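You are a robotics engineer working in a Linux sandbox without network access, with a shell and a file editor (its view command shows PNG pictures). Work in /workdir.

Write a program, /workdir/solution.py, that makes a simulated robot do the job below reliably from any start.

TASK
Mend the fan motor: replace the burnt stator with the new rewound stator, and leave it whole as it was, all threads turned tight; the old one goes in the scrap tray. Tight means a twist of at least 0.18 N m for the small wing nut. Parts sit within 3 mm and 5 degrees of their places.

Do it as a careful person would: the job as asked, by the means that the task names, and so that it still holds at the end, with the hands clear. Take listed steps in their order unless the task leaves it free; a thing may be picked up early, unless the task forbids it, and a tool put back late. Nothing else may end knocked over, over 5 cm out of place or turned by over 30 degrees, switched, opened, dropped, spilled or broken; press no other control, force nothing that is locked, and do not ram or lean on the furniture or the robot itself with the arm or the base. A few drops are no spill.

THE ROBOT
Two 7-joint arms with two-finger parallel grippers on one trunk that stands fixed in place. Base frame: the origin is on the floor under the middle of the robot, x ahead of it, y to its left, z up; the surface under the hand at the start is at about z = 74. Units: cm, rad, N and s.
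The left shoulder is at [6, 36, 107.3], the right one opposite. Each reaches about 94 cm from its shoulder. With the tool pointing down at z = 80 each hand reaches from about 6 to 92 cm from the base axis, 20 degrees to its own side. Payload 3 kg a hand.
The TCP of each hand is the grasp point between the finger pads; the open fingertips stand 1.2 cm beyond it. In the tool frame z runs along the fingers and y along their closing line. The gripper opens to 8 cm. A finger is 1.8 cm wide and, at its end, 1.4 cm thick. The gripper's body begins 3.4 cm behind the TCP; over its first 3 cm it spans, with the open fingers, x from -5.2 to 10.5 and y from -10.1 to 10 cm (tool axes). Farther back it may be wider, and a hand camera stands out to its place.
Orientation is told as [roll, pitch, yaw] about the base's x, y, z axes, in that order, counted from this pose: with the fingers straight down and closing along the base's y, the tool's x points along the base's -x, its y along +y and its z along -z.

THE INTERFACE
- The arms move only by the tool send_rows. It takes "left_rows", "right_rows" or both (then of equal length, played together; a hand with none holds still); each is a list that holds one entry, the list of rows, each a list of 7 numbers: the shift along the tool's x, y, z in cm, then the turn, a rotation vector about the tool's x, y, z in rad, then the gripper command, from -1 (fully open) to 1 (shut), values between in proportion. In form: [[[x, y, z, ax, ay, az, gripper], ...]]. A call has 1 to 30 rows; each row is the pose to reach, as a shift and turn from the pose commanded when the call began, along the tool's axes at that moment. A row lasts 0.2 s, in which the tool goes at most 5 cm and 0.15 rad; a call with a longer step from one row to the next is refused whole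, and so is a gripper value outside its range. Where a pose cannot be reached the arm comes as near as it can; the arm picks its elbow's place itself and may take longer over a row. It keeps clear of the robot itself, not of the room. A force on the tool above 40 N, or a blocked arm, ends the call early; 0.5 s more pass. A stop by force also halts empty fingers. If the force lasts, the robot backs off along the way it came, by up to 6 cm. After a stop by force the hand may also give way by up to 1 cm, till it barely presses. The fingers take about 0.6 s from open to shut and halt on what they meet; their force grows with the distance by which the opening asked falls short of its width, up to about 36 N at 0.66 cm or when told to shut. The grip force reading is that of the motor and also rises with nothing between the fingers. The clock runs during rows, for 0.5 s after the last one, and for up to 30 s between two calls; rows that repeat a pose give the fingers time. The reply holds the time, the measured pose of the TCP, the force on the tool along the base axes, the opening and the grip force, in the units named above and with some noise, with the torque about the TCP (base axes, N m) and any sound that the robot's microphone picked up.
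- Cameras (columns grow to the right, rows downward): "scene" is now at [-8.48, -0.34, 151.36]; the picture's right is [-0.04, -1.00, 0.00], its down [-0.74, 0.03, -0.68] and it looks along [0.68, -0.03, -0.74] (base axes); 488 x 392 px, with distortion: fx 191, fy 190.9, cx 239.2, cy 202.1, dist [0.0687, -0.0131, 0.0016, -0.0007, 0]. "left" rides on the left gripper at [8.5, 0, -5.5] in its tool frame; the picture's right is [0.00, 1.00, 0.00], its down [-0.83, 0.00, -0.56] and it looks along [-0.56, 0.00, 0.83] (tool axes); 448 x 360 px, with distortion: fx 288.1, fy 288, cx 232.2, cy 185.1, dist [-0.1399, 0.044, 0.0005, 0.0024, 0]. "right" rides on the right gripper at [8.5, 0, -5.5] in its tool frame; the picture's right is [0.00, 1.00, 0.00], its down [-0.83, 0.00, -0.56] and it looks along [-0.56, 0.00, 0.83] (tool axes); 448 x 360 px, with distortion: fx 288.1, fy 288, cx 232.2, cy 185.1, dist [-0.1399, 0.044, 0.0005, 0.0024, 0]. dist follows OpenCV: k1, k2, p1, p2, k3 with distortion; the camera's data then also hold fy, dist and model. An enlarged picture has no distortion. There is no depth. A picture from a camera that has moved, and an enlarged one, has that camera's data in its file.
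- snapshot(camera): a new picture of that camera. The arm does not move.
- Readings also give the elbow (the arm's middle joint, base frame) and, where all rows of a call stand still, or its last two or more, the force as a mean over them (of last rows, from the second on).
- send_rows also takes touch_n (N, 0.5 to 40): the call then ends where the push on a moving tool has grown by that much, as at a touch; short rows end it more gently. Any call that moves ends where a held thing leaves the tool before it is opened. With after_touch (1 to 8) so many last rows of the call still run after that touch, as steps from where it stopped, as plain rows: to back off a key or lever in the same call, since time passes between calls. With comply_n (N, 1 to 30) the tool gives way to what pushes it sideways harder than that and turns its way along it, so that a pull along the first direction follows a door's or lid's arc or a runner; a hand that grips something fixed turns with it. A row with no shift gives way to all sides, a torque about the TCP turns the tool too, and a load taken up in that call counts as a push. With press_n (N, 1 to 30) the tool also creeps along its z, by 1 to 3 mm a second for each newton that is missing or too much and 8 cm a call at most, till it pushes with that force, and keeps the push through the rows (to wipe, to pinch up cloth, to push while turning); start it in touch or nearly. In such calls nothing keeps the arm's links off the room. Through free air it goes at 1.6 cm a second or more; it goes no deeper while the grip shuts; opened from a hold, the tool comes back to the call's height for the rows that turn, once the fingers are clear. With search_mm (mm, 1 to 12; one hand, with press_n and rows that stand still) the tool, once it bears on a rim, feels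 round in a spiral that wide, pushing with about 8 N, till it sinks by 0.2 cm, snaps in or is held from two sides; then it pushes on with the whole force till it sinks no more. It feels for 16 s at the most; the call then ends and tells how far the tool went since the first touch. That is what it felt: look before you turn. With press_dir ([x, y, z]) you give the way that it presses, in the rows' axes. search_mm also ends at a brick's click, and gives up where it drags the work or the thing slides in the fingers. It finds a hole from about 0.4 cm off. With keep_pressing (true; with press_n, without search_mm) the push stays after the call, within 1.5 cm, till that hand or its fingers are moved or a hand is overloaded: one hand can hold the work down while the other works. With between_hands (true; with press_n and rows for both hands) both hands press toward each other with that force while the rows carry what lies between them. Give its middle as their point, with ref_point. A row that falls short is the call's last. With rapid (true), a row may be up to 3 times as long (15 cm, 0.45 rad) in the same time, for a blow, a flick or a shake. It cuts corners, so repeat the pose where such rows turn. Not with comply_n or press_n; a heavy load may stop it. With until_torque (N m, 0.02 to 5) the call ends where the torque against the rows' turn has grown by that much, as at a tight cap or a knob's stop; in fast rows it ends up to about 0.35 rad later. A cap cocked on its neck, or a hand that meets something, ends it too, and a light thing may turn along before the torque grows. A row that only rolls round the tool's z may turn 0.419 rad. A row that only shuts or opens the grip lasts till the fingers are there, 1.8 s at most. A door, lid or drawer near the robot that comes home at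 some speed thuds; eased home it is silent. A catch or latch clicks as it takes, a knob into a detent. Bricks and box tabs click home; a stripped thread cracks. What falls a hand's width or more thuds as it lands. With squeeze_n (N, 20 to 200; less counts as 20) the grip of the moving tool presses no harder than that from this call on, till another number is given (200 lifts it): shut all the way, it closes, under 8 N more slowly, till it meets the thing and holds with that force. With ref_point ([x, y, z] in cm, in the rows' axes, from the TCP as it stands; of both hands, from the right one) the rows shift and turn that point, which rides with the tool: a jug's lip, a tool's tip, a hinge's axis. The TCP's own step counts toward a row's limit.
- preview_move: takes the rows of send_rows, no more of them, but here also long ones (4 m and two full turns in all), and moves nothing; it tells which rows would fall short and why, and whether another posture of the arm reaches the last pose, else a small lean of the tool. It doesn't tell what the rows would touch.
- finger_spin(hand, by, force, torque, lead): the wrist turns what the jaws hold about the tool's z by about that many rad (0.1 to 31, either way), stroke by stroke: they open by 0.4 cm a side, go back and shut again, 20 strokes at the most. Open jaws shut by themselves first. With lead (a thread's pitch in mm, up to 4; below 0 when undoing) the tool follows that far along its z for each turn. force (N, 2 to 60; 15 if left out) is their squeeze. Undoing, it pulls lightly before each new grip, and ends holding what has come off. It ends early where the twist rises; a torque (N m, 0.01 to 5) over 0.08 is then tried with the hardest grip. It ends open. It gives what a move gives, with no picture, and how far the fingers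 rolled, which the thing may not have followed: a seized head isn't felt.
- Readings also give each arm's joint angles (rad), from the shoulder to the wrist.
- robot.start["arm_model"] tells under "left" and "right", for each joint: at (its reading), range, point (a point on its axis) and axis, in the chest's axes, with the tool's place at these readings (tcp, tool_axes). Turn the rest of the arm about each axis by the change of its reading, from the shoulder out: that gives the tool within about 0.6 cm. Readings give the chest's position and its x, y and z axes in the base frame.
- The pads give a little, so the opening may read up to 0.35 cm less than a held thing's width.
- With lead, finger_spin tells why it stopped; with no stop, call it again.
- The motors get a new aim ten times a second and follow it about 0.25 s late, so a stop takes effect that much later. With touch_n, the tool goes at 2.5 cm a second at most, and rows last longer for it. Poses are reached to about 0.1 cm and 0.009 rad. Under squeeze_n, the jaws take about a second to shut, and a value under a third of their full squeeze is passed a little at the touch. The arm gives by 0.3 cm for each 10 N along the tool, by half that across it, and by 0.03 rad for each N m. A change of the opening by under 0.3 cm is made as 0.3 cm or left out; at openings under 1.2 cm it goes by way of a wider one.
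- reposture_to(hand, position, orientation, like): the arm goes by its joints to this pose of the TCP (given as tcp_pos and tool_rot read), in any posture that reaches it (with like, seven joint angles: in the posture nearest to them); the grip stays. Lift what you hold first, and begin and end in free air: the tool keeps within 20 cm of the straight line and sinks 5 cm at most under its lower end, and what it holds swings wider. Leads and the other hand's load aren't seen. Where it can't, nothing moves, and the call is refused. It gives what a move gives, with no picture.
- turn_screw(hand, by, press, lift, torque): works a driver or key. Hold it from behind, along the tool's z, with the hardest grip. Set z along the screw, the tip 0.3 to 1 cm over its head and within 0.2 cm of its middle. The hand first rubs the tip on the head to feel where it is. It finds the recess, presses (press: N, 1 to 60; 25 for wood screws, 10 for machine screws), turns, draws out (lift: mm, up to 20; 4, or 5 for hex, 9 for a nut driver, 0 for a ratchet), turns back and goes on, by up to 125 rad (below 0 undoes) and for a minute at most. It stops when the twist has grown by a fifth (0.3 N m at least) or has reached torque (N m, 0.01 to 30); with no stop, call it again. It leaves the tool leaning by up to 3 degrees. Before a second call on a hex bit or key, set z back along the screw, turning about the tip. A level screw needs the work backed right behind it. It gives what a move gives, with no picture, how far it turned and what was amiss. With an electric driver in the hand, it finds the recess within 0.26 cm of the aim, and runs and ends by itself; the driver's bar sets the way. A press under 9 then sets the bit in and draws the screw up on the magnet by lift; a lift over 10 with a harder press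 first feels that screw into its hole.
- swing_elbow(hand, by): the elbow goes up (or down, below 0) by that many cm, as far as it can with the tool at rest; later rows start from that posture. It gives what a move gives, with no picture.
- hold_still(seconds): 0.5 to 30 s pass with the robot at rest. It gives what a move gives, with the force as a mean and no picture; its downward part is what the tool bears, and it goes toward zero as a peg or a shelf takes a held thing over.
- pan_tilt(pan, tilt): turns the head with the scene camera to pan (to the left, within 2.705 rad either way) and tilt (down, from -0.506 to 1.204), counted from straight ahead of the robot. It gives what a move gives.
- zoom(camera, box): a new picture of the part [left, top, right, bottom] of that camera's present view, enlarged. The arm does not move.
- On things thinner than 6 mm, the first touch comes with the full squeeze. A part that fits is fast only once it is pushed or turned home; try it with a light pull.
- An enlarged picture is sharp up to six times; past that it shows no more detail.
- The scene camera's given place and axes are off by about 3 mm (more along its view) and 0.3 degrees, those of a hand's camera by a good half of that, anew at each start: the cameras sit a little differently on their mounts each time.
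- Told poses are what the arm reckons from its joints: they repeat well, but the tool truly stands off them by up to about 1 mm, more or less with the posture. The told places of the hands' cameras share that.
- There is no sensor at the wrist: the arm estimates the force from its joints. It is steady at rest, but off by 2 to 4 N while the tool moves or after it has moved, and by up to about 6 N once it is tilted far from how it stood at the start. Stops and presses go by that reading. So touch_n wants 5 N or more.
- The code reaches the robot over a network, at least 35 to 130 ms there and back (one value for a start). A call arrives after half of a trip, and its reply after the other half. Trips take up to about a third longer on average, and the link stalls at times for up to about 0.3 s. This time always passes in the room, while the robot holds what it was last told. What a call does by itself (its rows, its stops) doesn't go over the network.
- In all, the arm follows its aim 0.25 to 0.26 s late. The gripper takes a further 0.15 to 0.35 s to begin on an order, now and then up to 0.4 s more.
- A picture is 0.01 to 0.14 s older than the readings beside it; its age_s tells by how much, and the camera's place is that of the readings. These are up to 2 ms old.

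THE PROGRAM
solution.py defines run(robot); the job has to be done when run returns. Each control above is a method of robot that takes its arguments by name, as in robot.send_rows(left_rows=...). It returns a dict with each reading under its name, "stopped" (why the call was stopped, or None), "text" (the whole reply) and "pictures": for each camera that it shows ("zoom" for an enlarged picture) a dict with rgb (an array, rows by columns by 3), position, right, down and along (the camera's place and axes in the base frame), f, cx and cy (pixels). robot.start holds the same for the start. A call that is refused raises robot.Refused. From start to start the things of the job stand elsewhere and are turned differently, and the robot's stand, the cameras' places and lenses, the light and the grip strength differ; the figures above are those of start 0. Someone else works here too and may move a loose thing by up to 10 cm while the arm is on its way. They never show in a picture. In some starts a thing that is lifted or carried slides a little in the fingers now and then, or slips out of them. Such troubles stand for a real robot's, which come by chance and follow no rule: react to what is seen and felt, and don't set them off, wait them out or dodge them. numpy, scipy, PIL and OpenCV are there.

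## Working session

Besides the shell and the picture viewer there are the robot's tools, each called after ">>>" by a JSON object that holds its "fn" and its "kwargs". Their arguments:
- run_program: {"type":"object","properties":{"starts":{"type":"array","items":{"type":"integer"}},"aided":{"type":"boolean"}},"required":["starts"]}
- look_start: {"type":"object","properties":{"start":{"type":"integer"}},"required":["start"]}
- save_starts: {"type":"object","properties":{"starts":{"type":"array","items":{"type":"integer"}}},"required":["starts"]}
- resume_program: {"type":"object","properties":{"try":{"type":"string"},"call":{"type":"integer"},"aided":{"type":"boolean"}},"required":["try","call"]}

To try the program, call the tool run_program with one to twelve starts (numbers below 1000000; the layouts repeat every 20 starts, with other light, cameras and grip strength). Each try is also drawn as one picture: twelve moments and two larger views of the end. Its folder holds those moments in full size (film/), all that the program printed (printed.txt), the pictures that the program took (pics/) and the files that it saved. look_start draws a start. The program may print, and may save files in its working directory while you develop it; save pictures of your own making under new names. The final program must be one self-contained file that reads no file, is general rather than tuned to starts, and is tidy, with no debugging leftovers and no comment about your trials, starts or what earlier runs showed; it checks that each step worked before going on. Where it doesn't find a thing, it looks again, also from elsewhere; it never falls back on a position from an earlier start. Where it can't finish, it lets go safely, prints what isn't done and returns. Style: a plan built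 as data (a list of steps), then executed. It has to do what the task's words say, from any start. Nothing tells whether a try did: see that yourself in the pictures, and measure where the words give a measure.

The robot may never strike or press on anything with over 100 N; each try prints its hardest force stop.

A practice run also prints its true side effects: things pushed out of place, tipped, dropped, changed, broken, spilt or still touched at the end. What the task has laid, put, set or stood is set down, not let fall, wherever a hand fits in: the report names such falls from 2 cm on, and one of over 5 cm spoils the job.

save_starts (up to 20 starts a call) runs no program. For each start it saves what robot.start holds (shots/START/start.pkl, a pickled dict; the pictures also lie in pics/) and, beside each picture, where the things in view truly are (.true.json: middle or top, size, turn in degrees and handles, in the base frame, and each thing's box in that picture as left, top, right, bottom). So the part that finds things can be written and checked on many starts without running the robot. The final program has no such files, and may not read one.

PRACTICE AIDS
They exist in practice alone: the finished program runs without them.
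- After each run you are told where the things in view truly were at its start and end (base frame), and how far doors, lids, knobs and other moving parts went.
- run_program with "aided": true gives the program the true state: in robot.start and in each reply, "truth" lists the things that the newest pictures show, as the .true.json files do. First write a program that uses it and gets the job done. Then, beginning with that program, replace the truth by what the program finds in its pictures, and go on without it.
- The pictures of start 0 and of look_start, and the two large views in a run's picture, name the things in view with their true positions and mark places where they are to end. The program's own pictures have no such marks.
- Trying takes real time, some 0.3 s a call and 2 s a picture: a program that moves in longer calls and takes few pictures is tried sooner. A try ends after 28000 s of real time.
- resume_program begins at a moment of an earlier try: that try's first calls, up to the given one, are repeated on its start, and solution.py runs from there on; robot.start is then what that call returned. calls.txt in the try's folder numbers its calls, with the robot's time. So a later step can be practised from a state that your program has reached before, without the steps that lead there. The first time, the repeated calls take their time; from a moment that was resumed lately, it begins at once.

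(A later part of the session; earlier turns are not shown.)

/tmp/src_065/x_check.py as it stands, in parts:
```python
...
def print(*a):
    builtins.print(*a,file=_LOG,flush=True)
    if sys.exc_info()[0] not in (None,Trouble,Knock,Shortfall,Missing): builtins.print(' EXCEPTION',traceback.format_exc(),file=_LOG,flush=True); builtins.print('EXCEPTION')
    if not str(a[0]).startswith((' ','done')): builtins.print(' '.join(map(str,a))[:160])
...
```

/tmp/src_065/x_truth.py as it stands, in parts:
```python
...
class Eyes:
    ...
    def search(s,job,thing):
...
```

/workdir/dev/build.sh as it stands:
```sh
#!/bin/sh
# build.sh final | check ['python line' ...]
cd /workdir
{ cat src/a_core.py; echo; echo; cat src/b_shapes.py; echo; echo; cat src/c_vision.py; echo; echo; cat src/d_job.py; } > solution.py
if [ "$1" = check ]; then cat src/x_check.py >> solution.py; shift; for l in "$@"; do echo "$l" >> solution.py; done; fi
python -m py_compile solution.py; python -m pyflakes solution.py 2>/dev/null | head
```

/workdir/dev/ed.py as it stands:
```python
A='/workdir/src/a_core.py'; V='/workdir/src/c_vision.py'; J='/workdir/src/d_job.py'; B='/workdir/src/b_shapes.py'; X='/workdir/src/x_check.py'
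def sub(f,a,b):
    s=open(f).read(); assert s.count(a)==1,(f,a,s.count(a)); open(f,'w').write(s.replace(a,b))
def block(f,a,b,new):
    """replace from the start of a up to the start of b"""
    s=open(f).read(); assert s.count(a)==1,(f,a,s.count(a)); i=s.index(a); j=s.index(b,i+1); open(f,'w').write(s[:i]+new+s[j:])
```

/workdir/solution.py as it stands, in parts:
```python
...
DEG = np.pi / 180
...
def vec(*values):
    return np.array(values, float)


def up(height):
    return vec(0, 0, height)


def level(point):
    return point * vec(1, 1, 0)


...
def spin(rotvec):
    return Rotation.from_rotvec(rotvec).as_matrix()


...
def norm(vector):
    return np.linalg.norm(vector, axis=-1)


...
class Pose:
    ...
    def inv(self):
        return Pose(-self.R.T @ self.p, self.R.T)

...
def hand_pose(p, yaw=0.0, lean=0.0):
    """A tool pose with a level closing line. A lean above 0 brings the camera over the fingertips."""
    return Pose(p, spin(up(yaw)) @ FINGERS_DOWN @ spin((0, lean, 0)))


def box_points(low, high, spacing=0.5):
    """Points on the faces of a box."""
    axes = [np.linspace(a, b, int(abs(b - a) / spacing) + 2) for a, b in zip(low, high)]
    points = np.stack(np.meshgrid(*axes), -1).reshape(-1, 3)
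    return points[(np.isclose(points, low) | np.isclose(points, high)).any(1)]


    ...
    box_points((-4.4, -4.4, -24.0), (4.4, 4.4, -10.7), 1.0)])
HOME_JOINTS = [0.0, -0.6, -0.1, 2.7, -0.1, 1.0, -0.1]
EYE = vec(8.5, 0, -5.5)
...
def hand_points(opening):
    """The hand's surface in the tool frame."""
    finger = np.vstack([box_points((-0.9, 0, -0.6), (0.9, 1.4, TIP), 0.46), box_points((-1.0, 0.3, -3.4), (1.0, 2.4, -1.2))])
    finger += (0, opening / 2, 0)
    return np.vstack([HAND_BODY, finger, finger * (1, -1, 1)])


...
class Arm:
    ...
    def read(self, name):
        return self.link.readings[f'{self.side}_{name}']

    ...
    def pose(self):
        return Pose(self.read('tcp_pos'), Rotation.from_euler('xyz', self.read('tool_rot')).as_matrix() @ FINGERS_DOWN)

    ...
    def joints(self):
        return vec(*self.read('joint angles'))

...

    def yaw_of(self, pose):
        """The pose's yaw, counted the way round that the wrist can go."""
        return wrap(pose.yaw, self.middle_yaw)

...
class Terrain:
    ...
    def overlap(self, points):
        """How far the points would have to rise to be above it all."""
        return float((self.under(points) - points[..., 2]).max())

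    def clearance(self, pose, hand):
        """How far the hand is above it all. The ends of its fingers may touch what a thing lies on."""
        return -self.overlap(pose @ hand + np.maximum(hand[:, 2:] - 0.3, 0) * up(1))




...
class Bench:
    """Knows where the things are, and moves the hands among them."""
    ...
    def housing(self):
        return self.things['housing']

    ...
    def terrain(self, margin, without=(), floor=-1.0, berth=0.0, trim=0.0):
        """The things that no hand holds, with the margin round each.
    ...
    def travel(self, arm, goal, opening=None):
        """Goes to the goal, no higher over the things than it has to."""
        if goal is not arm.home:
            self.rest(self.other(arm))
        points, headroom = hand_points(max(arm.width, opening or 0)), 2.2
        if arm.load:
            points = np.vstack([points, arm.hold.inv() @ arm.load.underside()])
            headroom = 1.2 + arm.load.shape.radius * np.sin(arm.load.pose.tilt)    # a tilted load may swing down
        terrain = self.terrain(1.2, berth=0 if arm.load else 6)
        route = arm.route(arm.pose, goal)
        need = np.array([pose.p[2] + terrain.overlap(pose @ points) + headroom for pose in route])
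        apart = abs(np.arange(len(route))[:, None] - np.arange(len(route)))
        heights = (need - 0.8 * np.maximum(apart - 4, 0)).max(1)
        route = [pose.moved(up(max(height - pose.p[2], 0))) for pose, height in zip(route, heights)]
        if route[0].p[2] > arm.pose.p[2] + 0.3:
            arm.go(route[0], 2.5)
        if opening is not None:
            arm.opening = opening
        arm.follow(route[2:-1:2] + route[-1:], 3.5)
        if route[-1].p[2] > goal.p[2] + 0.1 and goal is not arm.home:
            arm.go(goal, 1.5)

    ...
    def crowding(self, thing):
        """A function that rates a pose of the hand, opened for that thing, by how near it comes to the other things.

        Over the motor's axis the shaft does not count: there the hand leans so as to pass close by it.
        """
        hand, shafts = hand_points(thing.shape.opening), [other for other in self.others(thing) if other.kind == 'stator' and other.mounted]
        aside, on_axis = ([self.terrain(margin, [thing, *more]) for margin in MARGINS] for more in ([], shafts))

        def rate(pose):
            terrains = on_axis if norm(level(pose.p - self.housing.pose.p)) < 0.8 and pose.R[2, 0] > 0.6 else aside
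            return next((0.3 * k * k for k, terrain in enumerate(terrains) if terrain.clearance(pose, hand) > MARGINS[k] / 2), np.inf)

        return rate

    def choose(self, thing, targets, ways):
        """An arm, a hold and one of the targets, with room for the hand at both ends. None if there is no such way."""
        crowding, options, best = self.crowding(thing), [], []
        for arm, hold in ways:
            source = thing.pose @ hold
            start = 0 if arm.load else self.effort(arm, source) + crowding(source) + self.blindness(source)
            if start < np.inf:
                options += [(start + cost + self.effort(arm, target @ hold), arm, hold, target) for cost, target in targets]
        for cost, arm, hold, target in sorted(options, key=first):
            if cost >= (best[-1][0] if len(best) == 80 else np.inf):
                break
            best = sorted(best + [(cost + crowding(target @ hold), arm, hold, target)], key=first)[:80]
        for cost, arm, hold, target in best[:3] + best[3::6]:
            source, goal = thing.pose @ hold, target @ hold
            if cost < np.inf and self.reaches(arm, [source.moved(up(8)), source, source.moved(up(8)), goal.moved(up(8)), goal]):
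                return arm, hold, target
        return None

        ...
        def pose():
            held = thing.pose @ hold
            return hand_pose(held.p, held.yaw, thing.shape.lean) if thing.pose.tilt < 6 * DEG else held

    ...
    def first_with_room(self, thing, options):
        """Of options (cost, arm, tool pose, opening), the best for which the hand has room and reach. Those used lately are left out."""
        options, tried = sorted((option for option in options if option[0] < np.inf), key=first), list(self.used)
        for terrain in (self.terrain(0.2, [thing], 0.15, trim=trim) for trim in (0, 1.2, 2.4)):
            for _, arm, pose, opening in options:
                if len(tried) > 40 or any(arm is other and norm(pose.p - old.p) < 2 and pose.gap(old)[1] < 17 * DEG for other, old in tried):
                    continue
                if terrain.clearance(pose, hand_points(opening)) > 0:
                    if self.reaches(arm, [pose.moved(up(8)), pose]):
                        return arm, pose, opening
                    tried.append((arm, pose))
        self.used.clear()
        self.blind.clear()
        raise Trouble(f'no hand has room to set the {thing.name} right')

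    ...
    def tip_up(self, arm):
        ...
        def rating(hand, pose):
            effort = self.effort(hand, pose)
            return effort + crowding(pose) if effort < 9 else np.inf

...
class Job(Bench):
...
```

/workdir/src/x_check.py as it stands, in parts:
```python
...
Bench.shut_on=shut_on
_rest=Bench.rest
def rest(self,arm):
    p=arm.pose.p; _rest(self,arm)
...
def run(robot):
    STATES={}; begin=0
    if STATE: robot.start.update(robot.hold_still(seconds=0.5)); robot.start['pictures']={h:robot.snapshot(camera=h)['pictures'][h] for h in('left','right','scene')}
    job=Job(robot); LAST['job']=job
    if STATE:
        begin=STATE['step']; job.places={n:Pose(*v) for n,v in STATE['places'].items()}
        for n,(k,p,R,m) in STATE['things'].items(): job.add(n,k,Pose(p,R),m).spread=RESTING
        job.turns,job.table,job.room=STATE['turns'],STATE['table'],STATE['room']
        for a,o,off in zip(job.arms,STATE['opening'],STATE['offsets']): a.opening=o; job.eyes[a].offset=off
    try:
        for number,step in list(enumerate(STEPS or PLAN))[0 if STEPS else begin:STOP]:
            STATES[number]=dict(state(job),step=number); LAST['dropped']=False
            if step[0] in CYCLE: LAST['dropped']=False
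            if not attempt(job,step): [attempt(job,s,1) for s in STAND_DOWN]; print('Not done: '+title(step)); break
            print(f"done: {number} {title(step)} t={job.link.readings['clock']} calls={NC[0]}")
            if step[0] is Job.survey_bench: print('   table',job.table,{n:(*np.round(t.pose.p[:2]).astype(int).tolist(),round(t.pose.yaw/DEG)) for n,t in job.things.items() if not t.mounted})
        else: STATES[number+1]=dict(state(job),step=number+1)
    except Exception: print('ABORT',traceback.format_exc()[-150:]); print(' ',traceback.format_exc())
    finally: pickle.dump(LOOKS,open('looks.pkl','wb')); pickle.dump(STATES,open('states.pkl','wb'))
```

View /tmp/m.png

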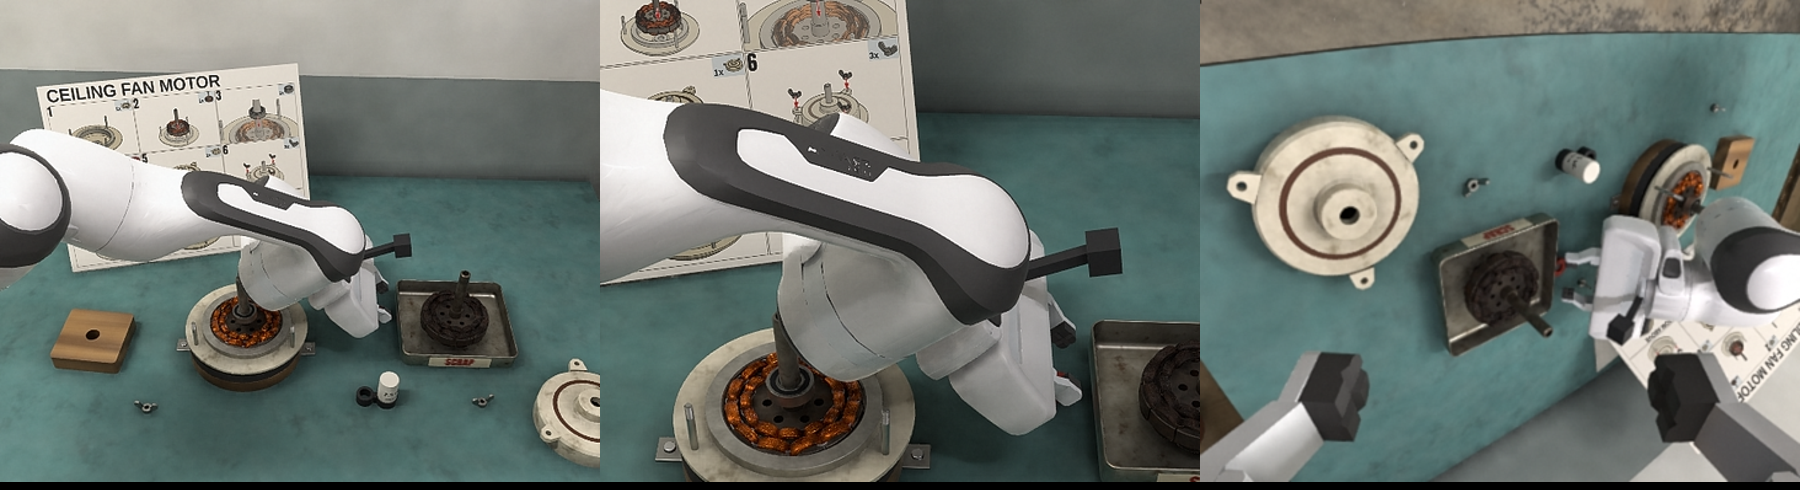

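```bash
cd /workdir; grep -l "was blocked" runs/*/printed.txt runs/*/log.txt 2>/dev/null | tr '\n' ' '; cat > /tmp/e2.py <<'EOF'
exec(open('/workdir/dev/ed.py').read())
sub(A,'''HOME_JOINTS =''','''WRIST = np.array([5 * point / norm(point) for point in box_points((-1, -1, -1), (1, 1, 1), 0.3) if point[2] < 0.1])
HOME_JOINTS =''')
sub(A,'''    def yaw_of(self, pose):''','''    def wrist(self, pose):
        """Points on the underside of the wrist, which stands out from the tool's axis toward the elbow."""
        root = pose @ up(-21)
        elbow = (root + self.shoulder) / 2 + up(np.sqrt(max(36 ** 2 - norm(root - self.shoulder) ** 2 / 4, 25)))
        aside = pose.R @ level(pose.inv() @ elbow)
        return WRIST + root + 8.8 * aside / max(norm(aside), 1)

    def yaw_of(self, pose):''')
sub(J,"need = np.array([pose.p[2] + terrain.overlap(pose @ points) + headroom for pose in route])",
      "need = np.array([pose.p[2] + terrain.overlap(np.vstack([pose @ points, arm.wrist(pose)])) + headroom for pose in route])")
sub(J,'''        def rate(pose):
            terrains = on_axis if norm(level(pose.p - self.housing.pose.p)) < 0.8 and pose.R[2, 0] > 0.6 else aside
''','''        def rate(arm, pose):
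            terrains = on_axis if norm(level(pose.p - self.housing.pose.p)) < 0.8 and pose.R[2, 0] > 0.6 else aside
            if terrains is aside and aside[0].overlap(arm.wrist(pose)) > 0:
                return np.inf
''')
sub(J,"A function that rates a pose of the hand, opened","A function that rates a pose of an arm's hand, opened")
sub(J,"crowding(source)","crowding(arm, source)")
sub(J,"crowding(target @ hold)","crowding(arm, target @ hold)")
sub(J,"return effort + crowding(pose) if","return effort + crowding(hand, pose) if")
sub(J,"if terrain.clearance(pose, hand_points(opening)) > 0:","if terrain.clearance(pose, hand_points(opening)) > 0 and terrain.overlap(arm.wrist(pose)) < 0:")
sub(X,"_rest=Bench.rest\n",'''def wrist_fk(arm):
    m=MODEL[0][arm.side]; p=vec(*m['point'][5])
    for k in range(4,-1,-1):
        c=vec(*m['point'][k]); p=c+spin(vec(*m['axis'][k])*(arm.joints[k]-m['at'][k]))@(p-c)
    return p+up(107.3)
MODEL=[]
_fingers=Arm.set_fingers
def set_fingers(self,opening):
    if MODEL and self.pose.R[2,2]>-0.95:
        e=(self.wrist(self.pose)-WRIST)[0]; w=wrist_fk(self)
        print(f"  WRIST {self.side} tcp={self.pose.p} yaw {self.pose.yaw/DEG:.0f} lean {np.arcsin(self.pose.R[2,0])/DEG:.0f} true={w} err={e-w} |{norm(e-w):.1f}| overlap {LAST['job'].terrain(0.2).overlap(w+WRIST):.1f}")
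    return _fingers(self,opening)
Arm.set_fingers=set_fingers
_rest=Bench.rest
''')
sub(X,"    job=Job(robot); LAST['job']=job\n","    job=Job(robot); LAST['job']=job\n    if 'arm_model' in robot.start: MODEL.append(robot.start['arm_model'])\n")
EOF
python /tmp/e2.py; dev/build.sh final; awk 'length>150' solution.py; grep -n "crowding(" solution.py; python - <<'EOF'
import sys,time; sys.path.insert(0,'/workdir')
from solution import *
a=Arm(None,'left'); p=hand_pose((66.02,-10.89,77.71),90*DEG,45*DEG); print(len(WRIST),(a.wrist(p)-WRIST)[0])
t=time.time(); [a.wrist(p) for _ in range(1000)]; print(time.time()-t)
EOF
dev/build.sh check "LIMIT=2400"
```

```text
runs/036_start66/printed.txt runs/039_start62/printed.txt runs/055_start106/printed.txt runs/055_start63/printed.txt runs/055_start68/printed.txt runs/056_start68/printed.txt runs/065_start149/printed.txt runs/067_start149/printed.txt runs/036_start66/log.txt runs/039_start62/log.txt runs/055_start106/log.txt runs/055_start63/log.txt runs/055_start68/log.txt runs/056_start68/log.txt 1185:    def crowding(self, thing):
1203:        crowding, options, best = self.crowding(thing), [], []
1206:            start = 0 if arm.load else self.effort(arm, source) + crowding(arm, source) + self.blindness(source)
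1212:            best = sorted(best + [(cost + crowding(arm, target @ hold), arm, hold, target)], key=first)[:80]
1436:        thing, crowding, options = arm.load, self.crowding(arm.load), []
1440:            return effort + crowding(hand, pose) if effort < 9 else np.inf
148 [57.22070776  3.88032421 92.6381606 ]
0.02451634407043457
```

>>> {"fn": "run_program", "kwargs": {"starts": [149,160,161,162,163,164,165,166,167,168,170,171], "aided": true}}

```text
start 149: the program ran to its end; ended at 1402 s after 981 calls; force stops 0; side effects: none; picture: runs/068_start149/film.png
truly, at the start (base frame, cm): rewound stator middle [58.0, 33.1, 81.7], turned -95.0 degrees; top cover middle [59.5, 10.0, 81.7], turned -90.0 degrees; clip-on capacitor middle [57.6, 8.5, 86.8], turned -120.0 degrees; small wing nut middle [66.5, 10.0, 83.4], turned -90.0 degrees; small wing nut middle [54.5, 16.9, 83.4], turned -90.0 degrees; small wing nut middle [54.5, 3.1, 83.4], turned -90.0 degrees; burnt stator middle [58.5, 10.0, 82.8], turned -90.0 degrees; scrap top [63.5, -22.0, 74.4], turned -90.0 degrees; stator rest block middle [58.0, 33.1, 75.3], turned -95.0 degrees; motor housing middle [58.5, 10.0, 80.0], turned -90.0 degrees; scrap tray middle [63.5, -22.0, 75.5], turned -90.0 degrees
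truly, at the end (base frame, cm): rewound stator middle [58.6, 9.9, 82.8], turned -90.0 degrees; top cover middle [59.6, 9.9, 81.7], turned -92.0 degrees; clip-on capacitor middle [57.7, 8.4, 86.8], turned -121.0 degrees; small wing nut middle [66.6, 9.6, 83.4], turned 1.0 degrees; small wing nut middle [54.9, 17.0, 83.4], turned 115.0 degrees; small wing nut middle [54.3, 3.1, 83.4], turned 54.0 degrees; burnt stator middle [63.5, -22.0, 80.2], turned 35.0 degrees; scrap top [63.5, -22.0, 74.4], turned -90.0 degrees; stator rest block middle [58.0, 33.1, 75.3], turned -95.0 degrees; scrap tray middle [63.5, -22.0, 75.5], turned -90.0 degrees; motor housing middle [58.6, 9.9, 80.0], turned -92.0 degrees
take off cover: the cover slipped in the fingers

start 160: the program ran to its end; ended at 1345 s after 969 calls; force stops 0; side effects: none; picture: runs/068_start160/film.png
truly, at the start (base frame, cm): rewound stator middle [66.0, 24.3, 81.7], turned -101.0 degrees; top cover middle [49.4, -5.0, 81.7], turned -90.0 degrees; clip-on capacitor middle [47.6, -6.5, 86.8], turned -120.0 degrees; small wing nut middle [56.5, -5.0, 83.4], turned -90.0 degrees; small wing nut middle [44.5, -11.9, 83.4], turned -90.0 degrees; burnt stator middle [48.5, -5.0, 82.8], turned -90.0 degrees; scrap top [53.5, -37.0, 74.4], turned -90.0 degrees; scrap tray middle [53.5, -37.0, 75.5], turned -90.0 degrees; stator rest block middle [66.0, 24.3, 75.3], turned -101.0 degrees; motor leaflet middle [75.1, -11.4, 87.3], turned -85.0 degrees; motor housing middle [48.5, -5.0, 80.0], turned -90.0 degrees
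truly, at the end (base frame, cm): rewound stator middle [48.5, -4.8, 82.8], turned -109.0 degrees; top cover middle [49.4, -4.9, 81.7], turned -95.0 degrees; clip-on capacitor middle [47.5, -6.3, 86.8], turned -124.0 degrees; small wing nut middle [56.4, -5.5, 83.4], turned -12.0 degrees; burnt stator middle [53.6, -37.2, 80.2], turned -166.0 degrees; scrap top [53.5, -37.0, 74.4], turned -90.0 degrees; scrap tray middle [53.5, -37.0, 75.5], turned -90.0 degrees; stator rest block middle [66.0, 24.3, 75.3], turned -101.0 degrees; motor housing middle [48.5, -4.8, 80.0], turned -95.0 degrees
push on bearing: the bearing slipped in the fingers

start 161: the program ran to its end; ended at 1257 s after 909 calls; force stops 1, the hardest at 40 N; side effects: none; picture: runs/068_start161/film.png
truly, at the start (base frame, cm): rewound stator middle [40.8, 31.5, 79.8], turned -179.0 degrees; top cover middle [49.4, 10.0, 81.7], turned -90.0 degrees; clip-on capacitor middle [47.6, 8.5, 86.8], turned -120.0 degrees; small wing nut middle [56.5, 10.0, 83.4], turned -90.0 degrees; small wing nut middle [44.5, 16.9, 83.4], turned -90.0 degrees; small wing nut middle [44.5, 3.1, 83.4], turned -90.0 degrees; burnt stator middle [48.5, 10.0, 82.8], turned -90.0 degrees; scrap top [53.5, -22.0, 74.4], turned -90.0 degrees; motor leaflet middle [79.1, 0.7, 87.3], turned -99.0 degrees; scrap tray middle [53.5, -22.0, 75.5], turned -90.0 degrees; stator rest block middle [53.5, 40.0, 75.3], turned -90.0 degrees; motor housing middle [48.5, 10.0, 80.0], turned -90.0 degrees
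truly, at the end (base frame, cm): rewound stator middle [48.3, 10.0, 82.8], turned 175.0 degrees; top cover middle [49.2, 9.9, 81.7], turned -97.0 degrees; clip-on capacitor middle [47.3, 8.6, 86.8], turned -127.0 degrees; small wing nut middle [56.2, 9.1, 83.4], turned -4.0 degrees; small wing nut middle [45.1, 17.4, 83.4], turned 108.0 degrees; small wing nut middle [43.5, 3.6, 83.4], turned 42.0 degrees; burnt stator middle [53.6, -22.0, 80.2], turned -40.0 degrees; scrap top [53.5, -22.0, 74.4], turned -90.0 degrees; stator rest block middle [53.5, 40.0, 75.3], turned -90.0 degrees; scrap tray middle [53.5, -22.0, 75.5], turned -90.0 degrees; motor housing middle [48.3, 10.0, 80.0], turned -97.0 degrees
push on bearing: the left arm stopped: stopped in row 1 (left hand): the force on the tool passed its limit at 40 N (the readings are from

start 162: the program ran to its end; ended at 1376 s after 946 calls; force stops 0; side effects: none; picture: runs/068_start162/film.png
truly, at the start (base frame, cm): rewound stator middle [46.8, 30.9, 81.7], turned -105.0 degrees; top cover middle [54.5, 5.0, 81.7], turned -90.0 degrees; clip-on capacitor middle [52.6, 3.5, 86.8], turned -120.0 degrees; small wing nut middle [61.5, 5.0, 83.4], turned -90.0 degrees; small wing nut middle [49.5, 11.9, 83.4], turned -90.0 degrees; burnt stator middle [53.5, 5.0, 82.8], turned -90.0 degrees; scrap top [58.5, -27.0, 74.4], turned -90.0 degrees; stator rest block middle [46.8, 30.9, 75.3], turned -105.0 degrees; motor housing middle [53.5, 5.0, 80.0], turned -90.0 degrees; scrap tray middle [58.5, -27.0, 75.5], turned -90.0 degrees; motor leaflet middle [82.8, 8.6, 87.3], turned -95.0 degrees
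truly, at the end (base frame, cm): rewound stator middle [53.6, 4.7, 82.8], turned -106.0 degrees; top cover middle [54.6, 4.7, 81.7], turned -91.0 degrees; clip-on capacitor middle [52.7, 3.3, 86.8], turned -122.0 degrees; small wing nut middle [61.6, 4.5, 83.4], turned 8.0 degrees; small wing nut middle [49.8, 11.8, 83.4], turned 112.0 degrees; small wing nut middle [49.4, -2.1, 83.4], turned 49.0 degrees; burnt stator middle [58.6, -27.2, 80.2], turned 27.0 degrees; scrap top [58.5, -27.0, 74.4], turned -90.0 degrees; stator rest block middle [46.7, 30.9, 75.3], turned -105.0 degrees; scrap tray middle [58.5, -27.0, 75.5], turned -90.0 degrees

start 163: the program ran to its end; ended at 1399 s after 932 calls; force stops 0; side effects: none; picture: runs/068_start163/film.png
truly, at the start (base frame, cm): rewound stator middle [61.0, 21.8, 81.7], turned -83.0 degrees; top cover middle [59.4, -5.0, 81.7], turned -90.0 degrees; clip-on capacitor middle [57.6, -6.5, 86.8], turned -120.0 degrees; small wing nut middle [66.5, -5.0, 83.4], turned -90.0 degrees; small wing nut middle [54.5, 1.9, 83.4], turned -90.0 degrees; small wing nut middle [54.5, -11.9, 83.4], turned -90.0 degrees; burnt stator middle [58.5, -5.0, 82.8], turned -90.0 degrees; scrap top [63.5, -37.0, 74.4], turned -90.0 degrees; stator rest block middle [61.0, 21.8, 75.3], turned -83.0 degrees; motor housing middle [58.5, -5.0, 80.0], turned -90.0 degrees; scrap tray middle [63.5, -37.0, 75.5], turned -90.0 degrees
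truly, at the end (base frame, cm): rewound stator middle [58.4, -4.8, 82.8], turned -95.0 degrees; top cover middle [59.3, -4.9, 81.7], turned -92.0 degrees; clip-on capacitor middle [57.5, -6.3, 86.8], turned -122.0 degrees; small wing nut middle [66.3, -5.2, 83.4], turned -4.0 degrees; small wing nut middle [54.7, 2.3, 83.4], turned 122.0 degrees; small wing nut middle [54.0, -11.6, 83.4], turned 55.0 degrees; burnt stator middle [63.5, -37.0, 80.2], turned 154.0 degrees; scrap top [63.5, -37.0, 74.4], turned -90.0 degrees; scrap tray middle [63.5, -37.0, 75.5], turned -90.0 degrees; stator rest block middle [60.9, 21.8, 75.3], turned -83.0 degrees

start 164: the program ran to its end; ended at 1350 s after 972 calls; force stops 0; side effects: none; picture: runs/068_start164/film.png
truly, at the start (base frame, cm): rewound stator middle [78.7, 34.1, 81.7], turned -83.0 degrees; top cover middle [64.4, 5.0, 81.7], turned -90.0 degrees; clip-on capacitor middle [62.6, 3.5, 86.8], turned -120.0 degrees; small wing nut middle [71.5, 5.0, 83.4], turned -90.0 degrees; small wing nut middle [59.5, 11.9, 83.4], turned -90.0 degrees; small wing nut middle [59.5, -1.9, 83.4], turned -90.0 degrees; burnt stator middle [63.5, 5.0, 82.8], turned -90.0 degrees; scrap top [68.5, -27.0, 74.4], turned -90.0 degrees; scrap tray middle [68.5, -27.0, 75.5], turned -90.0 degrees; stator rest block middle [78.7, 34.1, 75.3], turned -83.0 degrees; motor housing middle [63.5, 5.0, 80.0], turned -90.0 degrees; motor leaflet middle [91.1, -4.5, 87.3], turned -89.0 degrees
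truly, at the end (base frame, cm): rewound stator middle [63.2, 4.7, 82.8], turned -90.0 degrees; top cover middle [64.2, 4.7, 81.7], turned -92.0 degrees; clip-on capacitor middle [62.3, 3.3, 86.8], turned -123.0 degrees; small wing nut middle [71.2, 4.4, 83.4], turned 3.0 degrees; small wing nut middle [59.5, 11.8, 83.4], turned 113.0 degrees; small wing nut middle [58.9, -2.0, 83.4], turned 55.0 degrees; burnt stator middle [68.5, -27.1, 80.2], turned 12.0 degrees; scrap top [68.5, -27.0, 74.4], turned -90.0 degrees; scrap tray middle [68.5, -27.0, 75.5], turned -90.0 degrees
push on bearing: the bearing does not start on the shaft

start 165: the program ran to its end; ended at 1257 s after 987 calls; force stops 0; side effects: none; picture: runs/068_start165/film.png
truly, at the start (base frame, cm): rewound stator middle [65.4, 18.7, 81.7], turned -115.0 degrees; top cover middle [59.4, -5.0, 81.7], turned -90.0 degrees; clip-on capacitor middle [57.6, -6.5, 86.8], turned -120.0 degrees; small wing nut middle [66.5, -5.0, 83.4], turned -90.0 degrees; small wing nut middle [54.5, 1.9, 83.4], turned -90.0 degrees; small wing nut middle [54.5, -11.9, 83.4], turned -90.0 degrees; burnt stator middle [58.5, -5.0, 82.8], turned -90.0 degrees; scrap top [63.5, -37.0, 74.4], turned -90.0 degrees; scrap tray middle [63.5, -37.0, 75.5], turned -90.0 degrees; stator rest block middle [65.4, 18.7, 75.3], turned -115.0 degrees; motor housing middle [58.5, -5.0, 80.0], turned -90.0 degrees; motor leaflet middle [89.0, -1.2, 87.3], turned -102.0 degrees
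truly, at the end (base frame, cm): rewound stator middle [58.5, -4.6, 82.8], turned -122.0 degrees; top cover middle [59.5, -4.7, 81.7], turned -93.0 degrees; clip-on capacitor middle [57.6, -6.1, 86.8], turned -123.0 degrees; small wing nut middle [66.5, -5.1, 83.4], turned -6.0 degrees; small wing nut middle [54.9, 2.5, 83.4], turned 115.0 degrees; small wing nut middle [54.1, -11.3, 83.4], turned 50.0 degrees; burnt stator middle [63.5, -37.1, 80.2], turned 148.0 degrees; scrap top [63.5, -37.0, 74.4], turned -90.0 degrees; scrap tray middle [63.5, -37.0, 75.5], turned -90.0 degrees; stator rest block middle [65.4, 18.7, 75.3], turned -115.0 degrees

start 166: the program ran to its end; ended at 1399 s after 1011 calls; force stops 0; side effects: none; picture: runs/068_start166/film.png
truly, at the start (base frame, cm): rewound stator middle [45.7, 20.1, 79.8], turned 13.0 degrees; top cover middle [54.4, 0.0, 81.7], turned -90.0 degrees; clip-on capacitor middle [52.6, -1.5, 86.8], turned -120.0 degrees; small wing nut middle [61.5, 0.0, 83.4], turned -90.0 degrees; small wing nut middle [49.5, 6.9, 83.4], turned -90.0 degrees; small wing nut middle [49.5, -6.9, 83.4], turned -90.0 degrees; burnt stator middle [53.5, 0.0, 82.8], turned -90.0 degrees; scrap top [58.5, -32.0, 74.4], turned -90.0 degrees; stator rest block middle [58.5, 30.0, 75.3], turned -90.0 degrees; motor housing middle [53.5, 0.0, 80.0], turned -90.0 degrees; motor leaflet middle [79.9, 1.8, 87.3], turned -86.0 degrees; scrap tray middle [58.5, -32.0, 75.5], turned -90.0 degrees
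truly, at the end (base frame, cm): rewound stator middle [53.4, 0.2, 82.8], turned 11.0 degrees; top cover middle [54.4, 0.2, 81.7], turned -95.0 degrees; clip-on capacitor middle [52.4, -1.2, 86.8], turned -125.0 degrees; small wing nut middle [61.4, -0.5, 83.4], turned -3.0 degrees; small wing nut middle [50.0, 7.4, 83.4], turned 110.0 degrees; small wing nut middle [48.8, -6.4, 83.4], turned 48.0 degrees; burnt stator middle [58.5, -32.1, 80.2], turned -2.0 degrees; scrap top [58.5, -32.0, 74.4], turned -90.0 degrees; scrap tray middle [58.5, -32.0, 75.5], turned -90.0 degrees; stator rest block middle [58.5, 30.0, 75.3], turned -90.0 degrees
push on bearing: the bearing does not start on the shaft

start 167: the program ran to its end; ended at 1256 s after 917 calls; force stops 0; side effects: none; picture: runs/068_start167/film.png
truly, at the start (base frame, cm): rewound stator middle [57.3, 24.8, 81.7], turned -98.0 degrees; top cover middle [64.4, 5.0, 81.7], turned -90.0 degrees; clip-on capacitor middle [62.6, 3.5, 86.8], turned -120.0 degrees; small wing nut middle [71.5, 5.0, 83.4], turned -90.0 degrees; small wing nut middle [59.5, 11.9, 83.4], turned -90.0 degrees; small wing nut middle [59.5, -1.9, 83.4], turned -90.0 degrees; burnt stator middle [63.5, 5.0, 82.8], turned -90.0 degrees; scrap top [68.5, -27.0, 74.4], turned -90.0 degrees; scrap tray middle [68.5, -27.0, 75.5], turned -90.0 degrees; motor housing middle [63.5, 5.0, 80.0], turned -90.0 degrees; stator rest block middle [57.3, 24.8, 75.3], turned -98.0 degrees
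truly, at the end (base frame, cm): rewound stator middle [63.5, 4.7, 82.8], turned -107.0 degrees; top cover middle [64.4, 4.6, 81.7], turned -92.0 degrees; clip-on capacitor middle [62.6, 3.2, 86.7], turned -122.0 degrees; small wing nut middle [71.5, 4.4, 83.4], turned 3.0 degrees; small wing nut middle [59.7, 11.7, 83.4], turned 113.0 degrees; small wing nut middle [59.3, -2.1, 83.4], turned 53.0 degrees; burnt stator middle [68.5, -27.0, 80.2], turned 19.0 degrees; scrap top [68.5, -27.0, 74.4], turned -90.0 degrees; stator rest block middle [57.3, 24.8, 75.3], turned -98.0 degrees; scrap tray middle [68.5, -27.0, 75.5], turned -90.0 degrees

start 168: the program ran to its end; ended at 1477 s after 1051 calls; force stops 0; side effects: none; picture: runs/068_start168/film.png
truly, at the start (base frame, cm): rewound stator middle [47.3, 26.4, 79.8], turned 178.0 degrees; top cover middle [44.5, 10.0, 81.7], turned -90.0 degrees; clip-on capacitor middle [42.6, 8.5, 86.8], turned -120.0 degrees; small wing nut middle [51.5, 10.0, 83.4], turned -90.0 degrees; small wing nut middle [39.5, 16.9, 83.4], turned -90.0 degrees; small wing nut middle [39.5, 3.1, 83.4], turned -90.0 degrees; burnt stator middle [43.5, 10.0, 82.8], turned -90.0 degrees; scrap top [48.5, -22.0, 74.4], turned -90.0 degrees; motor leaflet middle [68.4, 17.2, 87.3], turned -100.0 degrees; stator rest block middle [48.5, 40.0, 75.3], turned -90.0 degrees; motor housing middle [43.5, 10.0, 80.0], turned -90.0 degrees; scrap tray middle [48.5, -22.0, 75.5], turned -90.0 degrees
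truly, at the end (base frame, cm): rewound stator middle [43.5, 9.7, 82.8], turned 15.0 degrees; top cover middle [44.5, 9.6, 81.7], turned -93.0 degrees; clip-on capacitor middle [42.6, 8.2, 86.8], turned -122.0 degrees; small wing nut middle [51.5, 9.3, 83.4], turned 0.0 degrees; small wing nut middle [39.8, 16.8, 83.4], turned 115.0 degrees; small wing nut middle [39.1, 3.0, 83.4], turned 60.0 degrees; burnt stator middle [48.6, -22.1, 80.2], turned 53.0 degrees; scrap top [48.5, -22.0, 74.4], turned -90.0 degrees; stator rest block middle [48.5, 40.0, 75.3], turned -90.0 degrees; scrap tray middle [48.5, -22.0, 75.5], turned -90.0 degrees; motor housing middle [43.5, 9.7, 80.0], turned -93.0 degrees; motor leaflet middle [68.4, 17.2, 87.3], turned -100.0 degrees
fit rewound stator: the rewound stator slipped in the fingers
fit rewound stator: the rewound stator slipped in the fingers
screw on first nut: the stud for the first nut is not seen

start 170: the program ran to its end; ended at 1278 s after 937 calls; force stops 0; side effects: none; picture: runs/068_start170/film.png
truly, at the start (base frame, cm): rewound stator middle [76.2, 29.0, 81.7], turned -108.0 degrees; top cover middle [64.5, 10.0, 81.7], turned -90.0 degrees; clip-on capacitor middle [62.6, 8.5, 86.8], turned -120.0 degrees; small wing nut middle [71.5, 10.0, 83.4], turned -90.0 degrees; small wing nut middle [59.5, 16.9, 83.4], turned -90.0 degrees; small wing nut middle [59.5, 3.1, 83.4], turned -90.0 degrees; burnt stator middle [63.5, 10.0, 82.8], turned -90.0 degrees; scrap top [68.5, -22.0, 74.4], turned -90.0 degrees; motor housing middle [63.5, 10.0, 80.0], turned -90.0 degrees; scrap tray middle [68.5, -22.0, 75.5], turned -90.0 degrees; stator rest block middle [76.2, 29.0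, 75.3], turned -108.0 degrees
truly, at the end (base frame, cm): rewound stator middle [63.4, 9.6, 82.8], turned -107.0 degrees; top cover middle [64.5, 9.6, 81.7], turned -92.0 degrees; clip-on capacitor middle [62.5, 8.1, 86.8], turned -122.0 degrees; small wing nut middle [59.7, 16.7, 83.4], turned 116.0 degrees; small wing nut middle [59.2, 2.9, 83.4], turned 51.0 degrees; burnt stator middle [68.6, -22.2, 80.2], turned 5.0 degrees; scrap top [68.5, -22.0, 74.4], turned -90.0 degrees; scrap tray middle [68.5, -22.0, 75.5], turned -90.0 degrees
screw on first nut: the first nut slipped in the fingers

start 171: the program ran to its end; ended at 1390 s after 957 calls; force stops 0; side effects: none; picture: runs/068_start171/film.png
truly, at the start (base frame, cm): rewound stator middle [69.9, 22.0, 79.8], turned -94.0 degrees; top cover middle [64.5, 5.0, 81.7], turned -90.0 degrees; clip-on capacitor middle [62.6, 3.5, 86.8], turned -120.0 degrees; small wing nut middle [71.5, 5.0, 83.4], turned -90.0 degrees; small wing nut middle [59.5, 11.9, 83.4], turned -90.0 degrees; small wing nut middle [59.5, -1.9, 83.4], turned -90.0 degrees; burnt stator middle [63.5, 5.0, 82.8], turned -90.0 degrees; scrap top [68.5, -27.0, 74.4], turned -90.0 degrees; motor housing middle [63.5, 5.0, 80.0], turned -90.0 degrees; stator rest block middle [68.5, 35.0, 75.3], turned -90.0 degrees; scrap tray middle [68.5, -27.0, 75.5], turned -90.0 degrees; motor leaflet middle [91.4, 10.0, 87.3], turned -80.0 degrees
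truly, at the end (base frame, cm): rewound stator middle [63.3, 4.7, 82.8], turned -89.0 degrees; top cover middle [64.2, 4.6, 81.7], turned -91.0 degrees; clip-on capacitor middle [62.4, 3.2, 86.8], turned -121.0 degrees; small wing nut middle [71.3, 4.5, 83.4], turned -3.0 degrees; small wing nut middle [59.5, 11.7, 83.4], turned 116.0 degrees; small wing nut middle [59.1, -2.1, 83.4], turned 76.0 degrees; burnt stator middle [68.5, -27.0, 80.2], turned 45.0 degrees; stator rest block middle [68.5, 35.0, 75.3], turned -90.0 degrees; scrap tray middle [68.5, -27.0, 75.5], turned -90.0 degrees
screw on first nut: the left arm fell short by 1.9 cm and 2 degrees
tighten first nut: the left arm fell short by 0.2 cm and 10 degrees
```

```bash
cd /workdir; ls /tmp/final_0* dev/final_0*; tail -3 solution.py; python - <<'EOF'
import glob,re,numpy as np
E=[];O=[]
for f in sorted(glob.glob('/workdir/runs/068*/log.txt')):
    L=open(f).read().splitlines()
    print(f.split('/')[-2],[l for l in L if l.startswith('done')][-1],'NO WAY',sum('NO WAY' in l for l in L),'ODD',sum(' ODD ' in l for l in L),'EXC',sum('EXCEPTION' in l for l in L))
    for l in L:
        if 'WRIST' in l:
            e=float(re.search(r'\|(.*)\|',l)[1]); o=float(l.split()[-1]); E.append((e,l)); O.append((o,f.split('/')[-2]+l))
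print(len(E),np.percentile([e for e,_ in E],[50,90,99,100]))
for e,l in sorted(E)[-5:]: print(l)
print()
for e,l in sorted(O)[-6:]: print(l)
EOF
```

```text
/tmp/final_042.py
/tmp/final_053.py
/tmp/final_057.py
/tmp/final_062.py
/tmp/final_065.py
dev/final_065.py
    except Exception: print('ABORT',traceback.format_exc()[-150:]); print(' ',traceback.format_exc())
    finally: pickle.dump(LOOKS,open('looks.pkl','wb')); pickle.dump(STATES,open('states.pkl','wb'))
LIMIT=2400
068_start149 done: 34 clear hands t=1401.8 calls=981 NO WAY 0 ODD 0 EXC 0
068_start160 done: 34 clear hands t=1344.9 calls=969 NO WAY 0 ODD 0 EXC 0
068_start161 done: 34 clear hands t=1256.5 calls=909 NO WAY 0 ODD 0 EXC 0
068_start162 done: 34 clear hands t=1375.9 calls=946 NO WAY 0 ODD 0 EXC 0
068_start163 done: 34 clear hands t=1399.2 calls=932 NO WAY 0 ODD 0 EXC 0
068_start164 done: 34 clear hands t=1349.7 calls=972 NO WAY 0 ODD 0 EXC 0
068_start165 done: 34 clear hands t=1256.9 calls=987 NO WAY 0 ODD 0 EXC 0
068_start166 done: 34 clear hands t=1398.9 calls=1011 NO WAY 0 ODD 0 EXC 0
068_start167 done: 34 clear hands t=1255.8 calls=917 NO WAY 0 ODD 0 EXC 0
068_start168 done: 34 clear hands t=1476.8 calls=1051 NO WAY 0 ODD 1 EXC 0
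068_start170 done: 34 clear hands t=1278.1 calls=937 NO WAY 0 ODD 0 EXC 0
068_start171 done: 34 clear hands t=1390.3 calls=957 NO WAY 0 ODD 0 EXC 0
188 [ 2.35   3.33   9.304 10.7  ]
  WRIST right tcp=[ 46.46 -16.17  75.5 ] yaw -110 lean 45 true=[ 44.13 -24.21  96.4 ] err=[-5.97  0.57 -1.05] |6.1| overlap -17.1
  WRIST left tcp=[ 51.95 -24.67  75.46] yaw 117 lean 45 true=[ 38.79 -17.02  92.02] err=[-1.81  4.52 -4.46] |6.6| overlap -14.1
  WRIST left tcp=[ 51.93 -24.44  75.68] yaw 117 lean 45 true=[ 40.76 -17.83  94.05] err=[-3.75  5.58 -6.23] |9.2| overlap -16.1
  WRIST left tcp=[ 32.43 -19.02  75.54] yaw 120 lean 45 true=[ 20.89 -13.16  93.96] err=[9.22 3.05 2.4 ] |10.0| overlap -16.0
  WRIST left tcp=[ 51.97 -24.61  75.49] yaw 120 lean 45 true=[ 40.52 -18.75  93.98] err=[-3.9   6.75 -7.37] |10.7| overlap -16.1

068_start171  WRIST left tcp=[ 51.95 -24.67  75.46] yaw 117 lean 45 true=[ 38.79 -17.02  92.02] err=[-1.81  4.52 -4.46] |6.6| overlap -14.1
068_start160  WRIST right tcp=[48.49 -5.06 82.3 ] yaw -86 lean 45 true=[ 43.78 -15.14 101.84] err=[-1.32 -1.31 -0.76] |2.0| overlap -14.0
068_start165  WRIST right tcp=[ 82.83 -33.29  75.5 ] yaw -86 lean 45 true=[ 75.44 -46.01  92.5 ] err=[ 0.   -0.26  0.19] |0.3| overlap -12.8
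068_start171  WRIST right tcp=[74.46 -7.77 75.52] yaw -90 lean 45 true=[ 66.84 -19.4   93.3 ] err=[-1.07 -2.41 -2.09] |3.4| overlap -11.5
068_start171  WRIST right tcp=[74.38 -7.75 75.46] yaw -90 lean 45 true=[ 66.48 -19.56  92.94] err=[-0.85 -2.16 -1.77] |2.9| overlap -11.0
068_start165  WRIST right tcp=[ 82.7  -32.99  75.52] yaw -110 lean 45 true=[ 70.41 -42.26  92.01] err=[-0.7  -0.97 -0.84] |1.5| overlap -10.1
```

```bash
cd /workdir; grep -E "WRENCH|^[a-z]" runs/068_start171/log.txt | tail -32 | cut -c1-330
```

```text
done: 16 fit rewound stator t=635.1 calls=410
done: 17 push on bearing t=692.3 calls=459
done: 18 fit thrust ring t=734.9 calls=489
done: 19 move clear first nut t=734.9 calls=489
done: 20 move clear second nut t=734.9 calls=489
done: 21 move clear third nut t=734.9 calls=489
done: 22 move clear capacitor t=734.9 calls=489
done: 23 fit cover t=796.9 calls=527
   WRENCH second nut 0.1 -26:-0.09 -18:0.07 -10:0.03 -2:0.00 -24:-0.01 -46:0.04 -67:-0.03 -89:-0.03 -111:0.05 -133:0.04 -155:-0.03 9:0.06
done: 24 screw on second nut t=906.0 calls=604
   WRENCH first nut 0.14 32:-0.04 40:0.00 48:-0.04 56:-0.03 34:-0.10 13:-0.03 -9:-0.05 -30:-0.02 -52:-0.09 -74:-0.09 -95:0.17
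screw on first nut: the left arm fell short by 1.9 cm and 2 degrees
   WRENCH first nut 0.04 64:-0.01 71:0.11 79:0.13 88:-0.01 68:0.05 47:0.08
done: 25 screw on first nut t=1033.5 calls=699
   WRENCH third nut 0.08 90:0.08 97:0.19 105:0.06 113:0.14 88:0.01 64:-0.15 40:-0.01 15:0.03 -10:0.12 -35:-0.05 124:0.13
done: 26 screw on third nut t=1141.4 calls=777
   WRENCH third nut -0.07 104:-0.15 112:0.08 120:0.17 128:0.07 123:0.20 116:0.21 111:0.10 105:0.04 99:0.18 93:0.16 87:0.27 81:0.35 76:0.32 70:0.51
done: 27 tighten third nut t=1168.7 calls=800
   WRENCH first nut 0.05 
tighten first nut: the left arm fell short by 0.2 cm and 10 degrees
   WRENCH first nut -0.1 28:-0.02 36:0.01 44:0.03 52:0.00 46:0.09 40:0.05 34:0.09 28:0.07 22:0.16 17:0.16 11:0.36 5:0.32 -1:0.41
done: 28 tighten first nut t=1225.9 calls=834
   WRENCH second nut -0.12 -10:0.01 -2:0.09 6:-0.11 15:0.03 8:0.11 3:0.02 -3:-0.01 -9:-0.07 -15:-0.05 -21:0.00 -27:0.04 -33:0.00 -38:0.21 -44:0.26 -50:0.13 -55:0.34 -61:0.31 -68:0.40
done: 29 tighten second nut t=1260.5 calls=865
   WRENCH second nut -0.14 -81:0.01 -73:-0.01 -65:0.05 -57:-0.07 -63:0.08 -68:0.36 -74:0.55
done: 30 tighten second nut t=1283.8 calls=885
   WRENCH first nut -0.13 -14:0.02 -6:0.06 2:-0.05 9:-0.01 4:-0.05 -2:0.33 -8:0.46 -13:0.55
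done: 31 tighten first nut t=1304.3 calls=904
   WRENCH third nut -0.08 54:0.20 62:0.12 70:0.14 77:0.12 72:0.29 66:0.70
done: 32 tighten third nut t=1333.6 calls=921
done: 33 fit capacitor t=1383.9 calls=956
done: 34 clear hands t=1390.3 calls=957
```

```bash
cd /workdir; dev/build.sh final; cp solution.py /tmp/final_069.py; cp solution.py dev/final_069.py; rm -rf /tmp/src_069; cp -r src /tmp/src_069; rm -f runs/068*/looks.pkl; wc -l solution.py; awk 'length>150' solution.py | wc -l; grep -n -E "truth|open\(|pickle|LIMIT" solution.py; diff /tmp/final_065.py solution.py | grep -c '^[<>]'
```

```text
2000 solution.py
0
24
```

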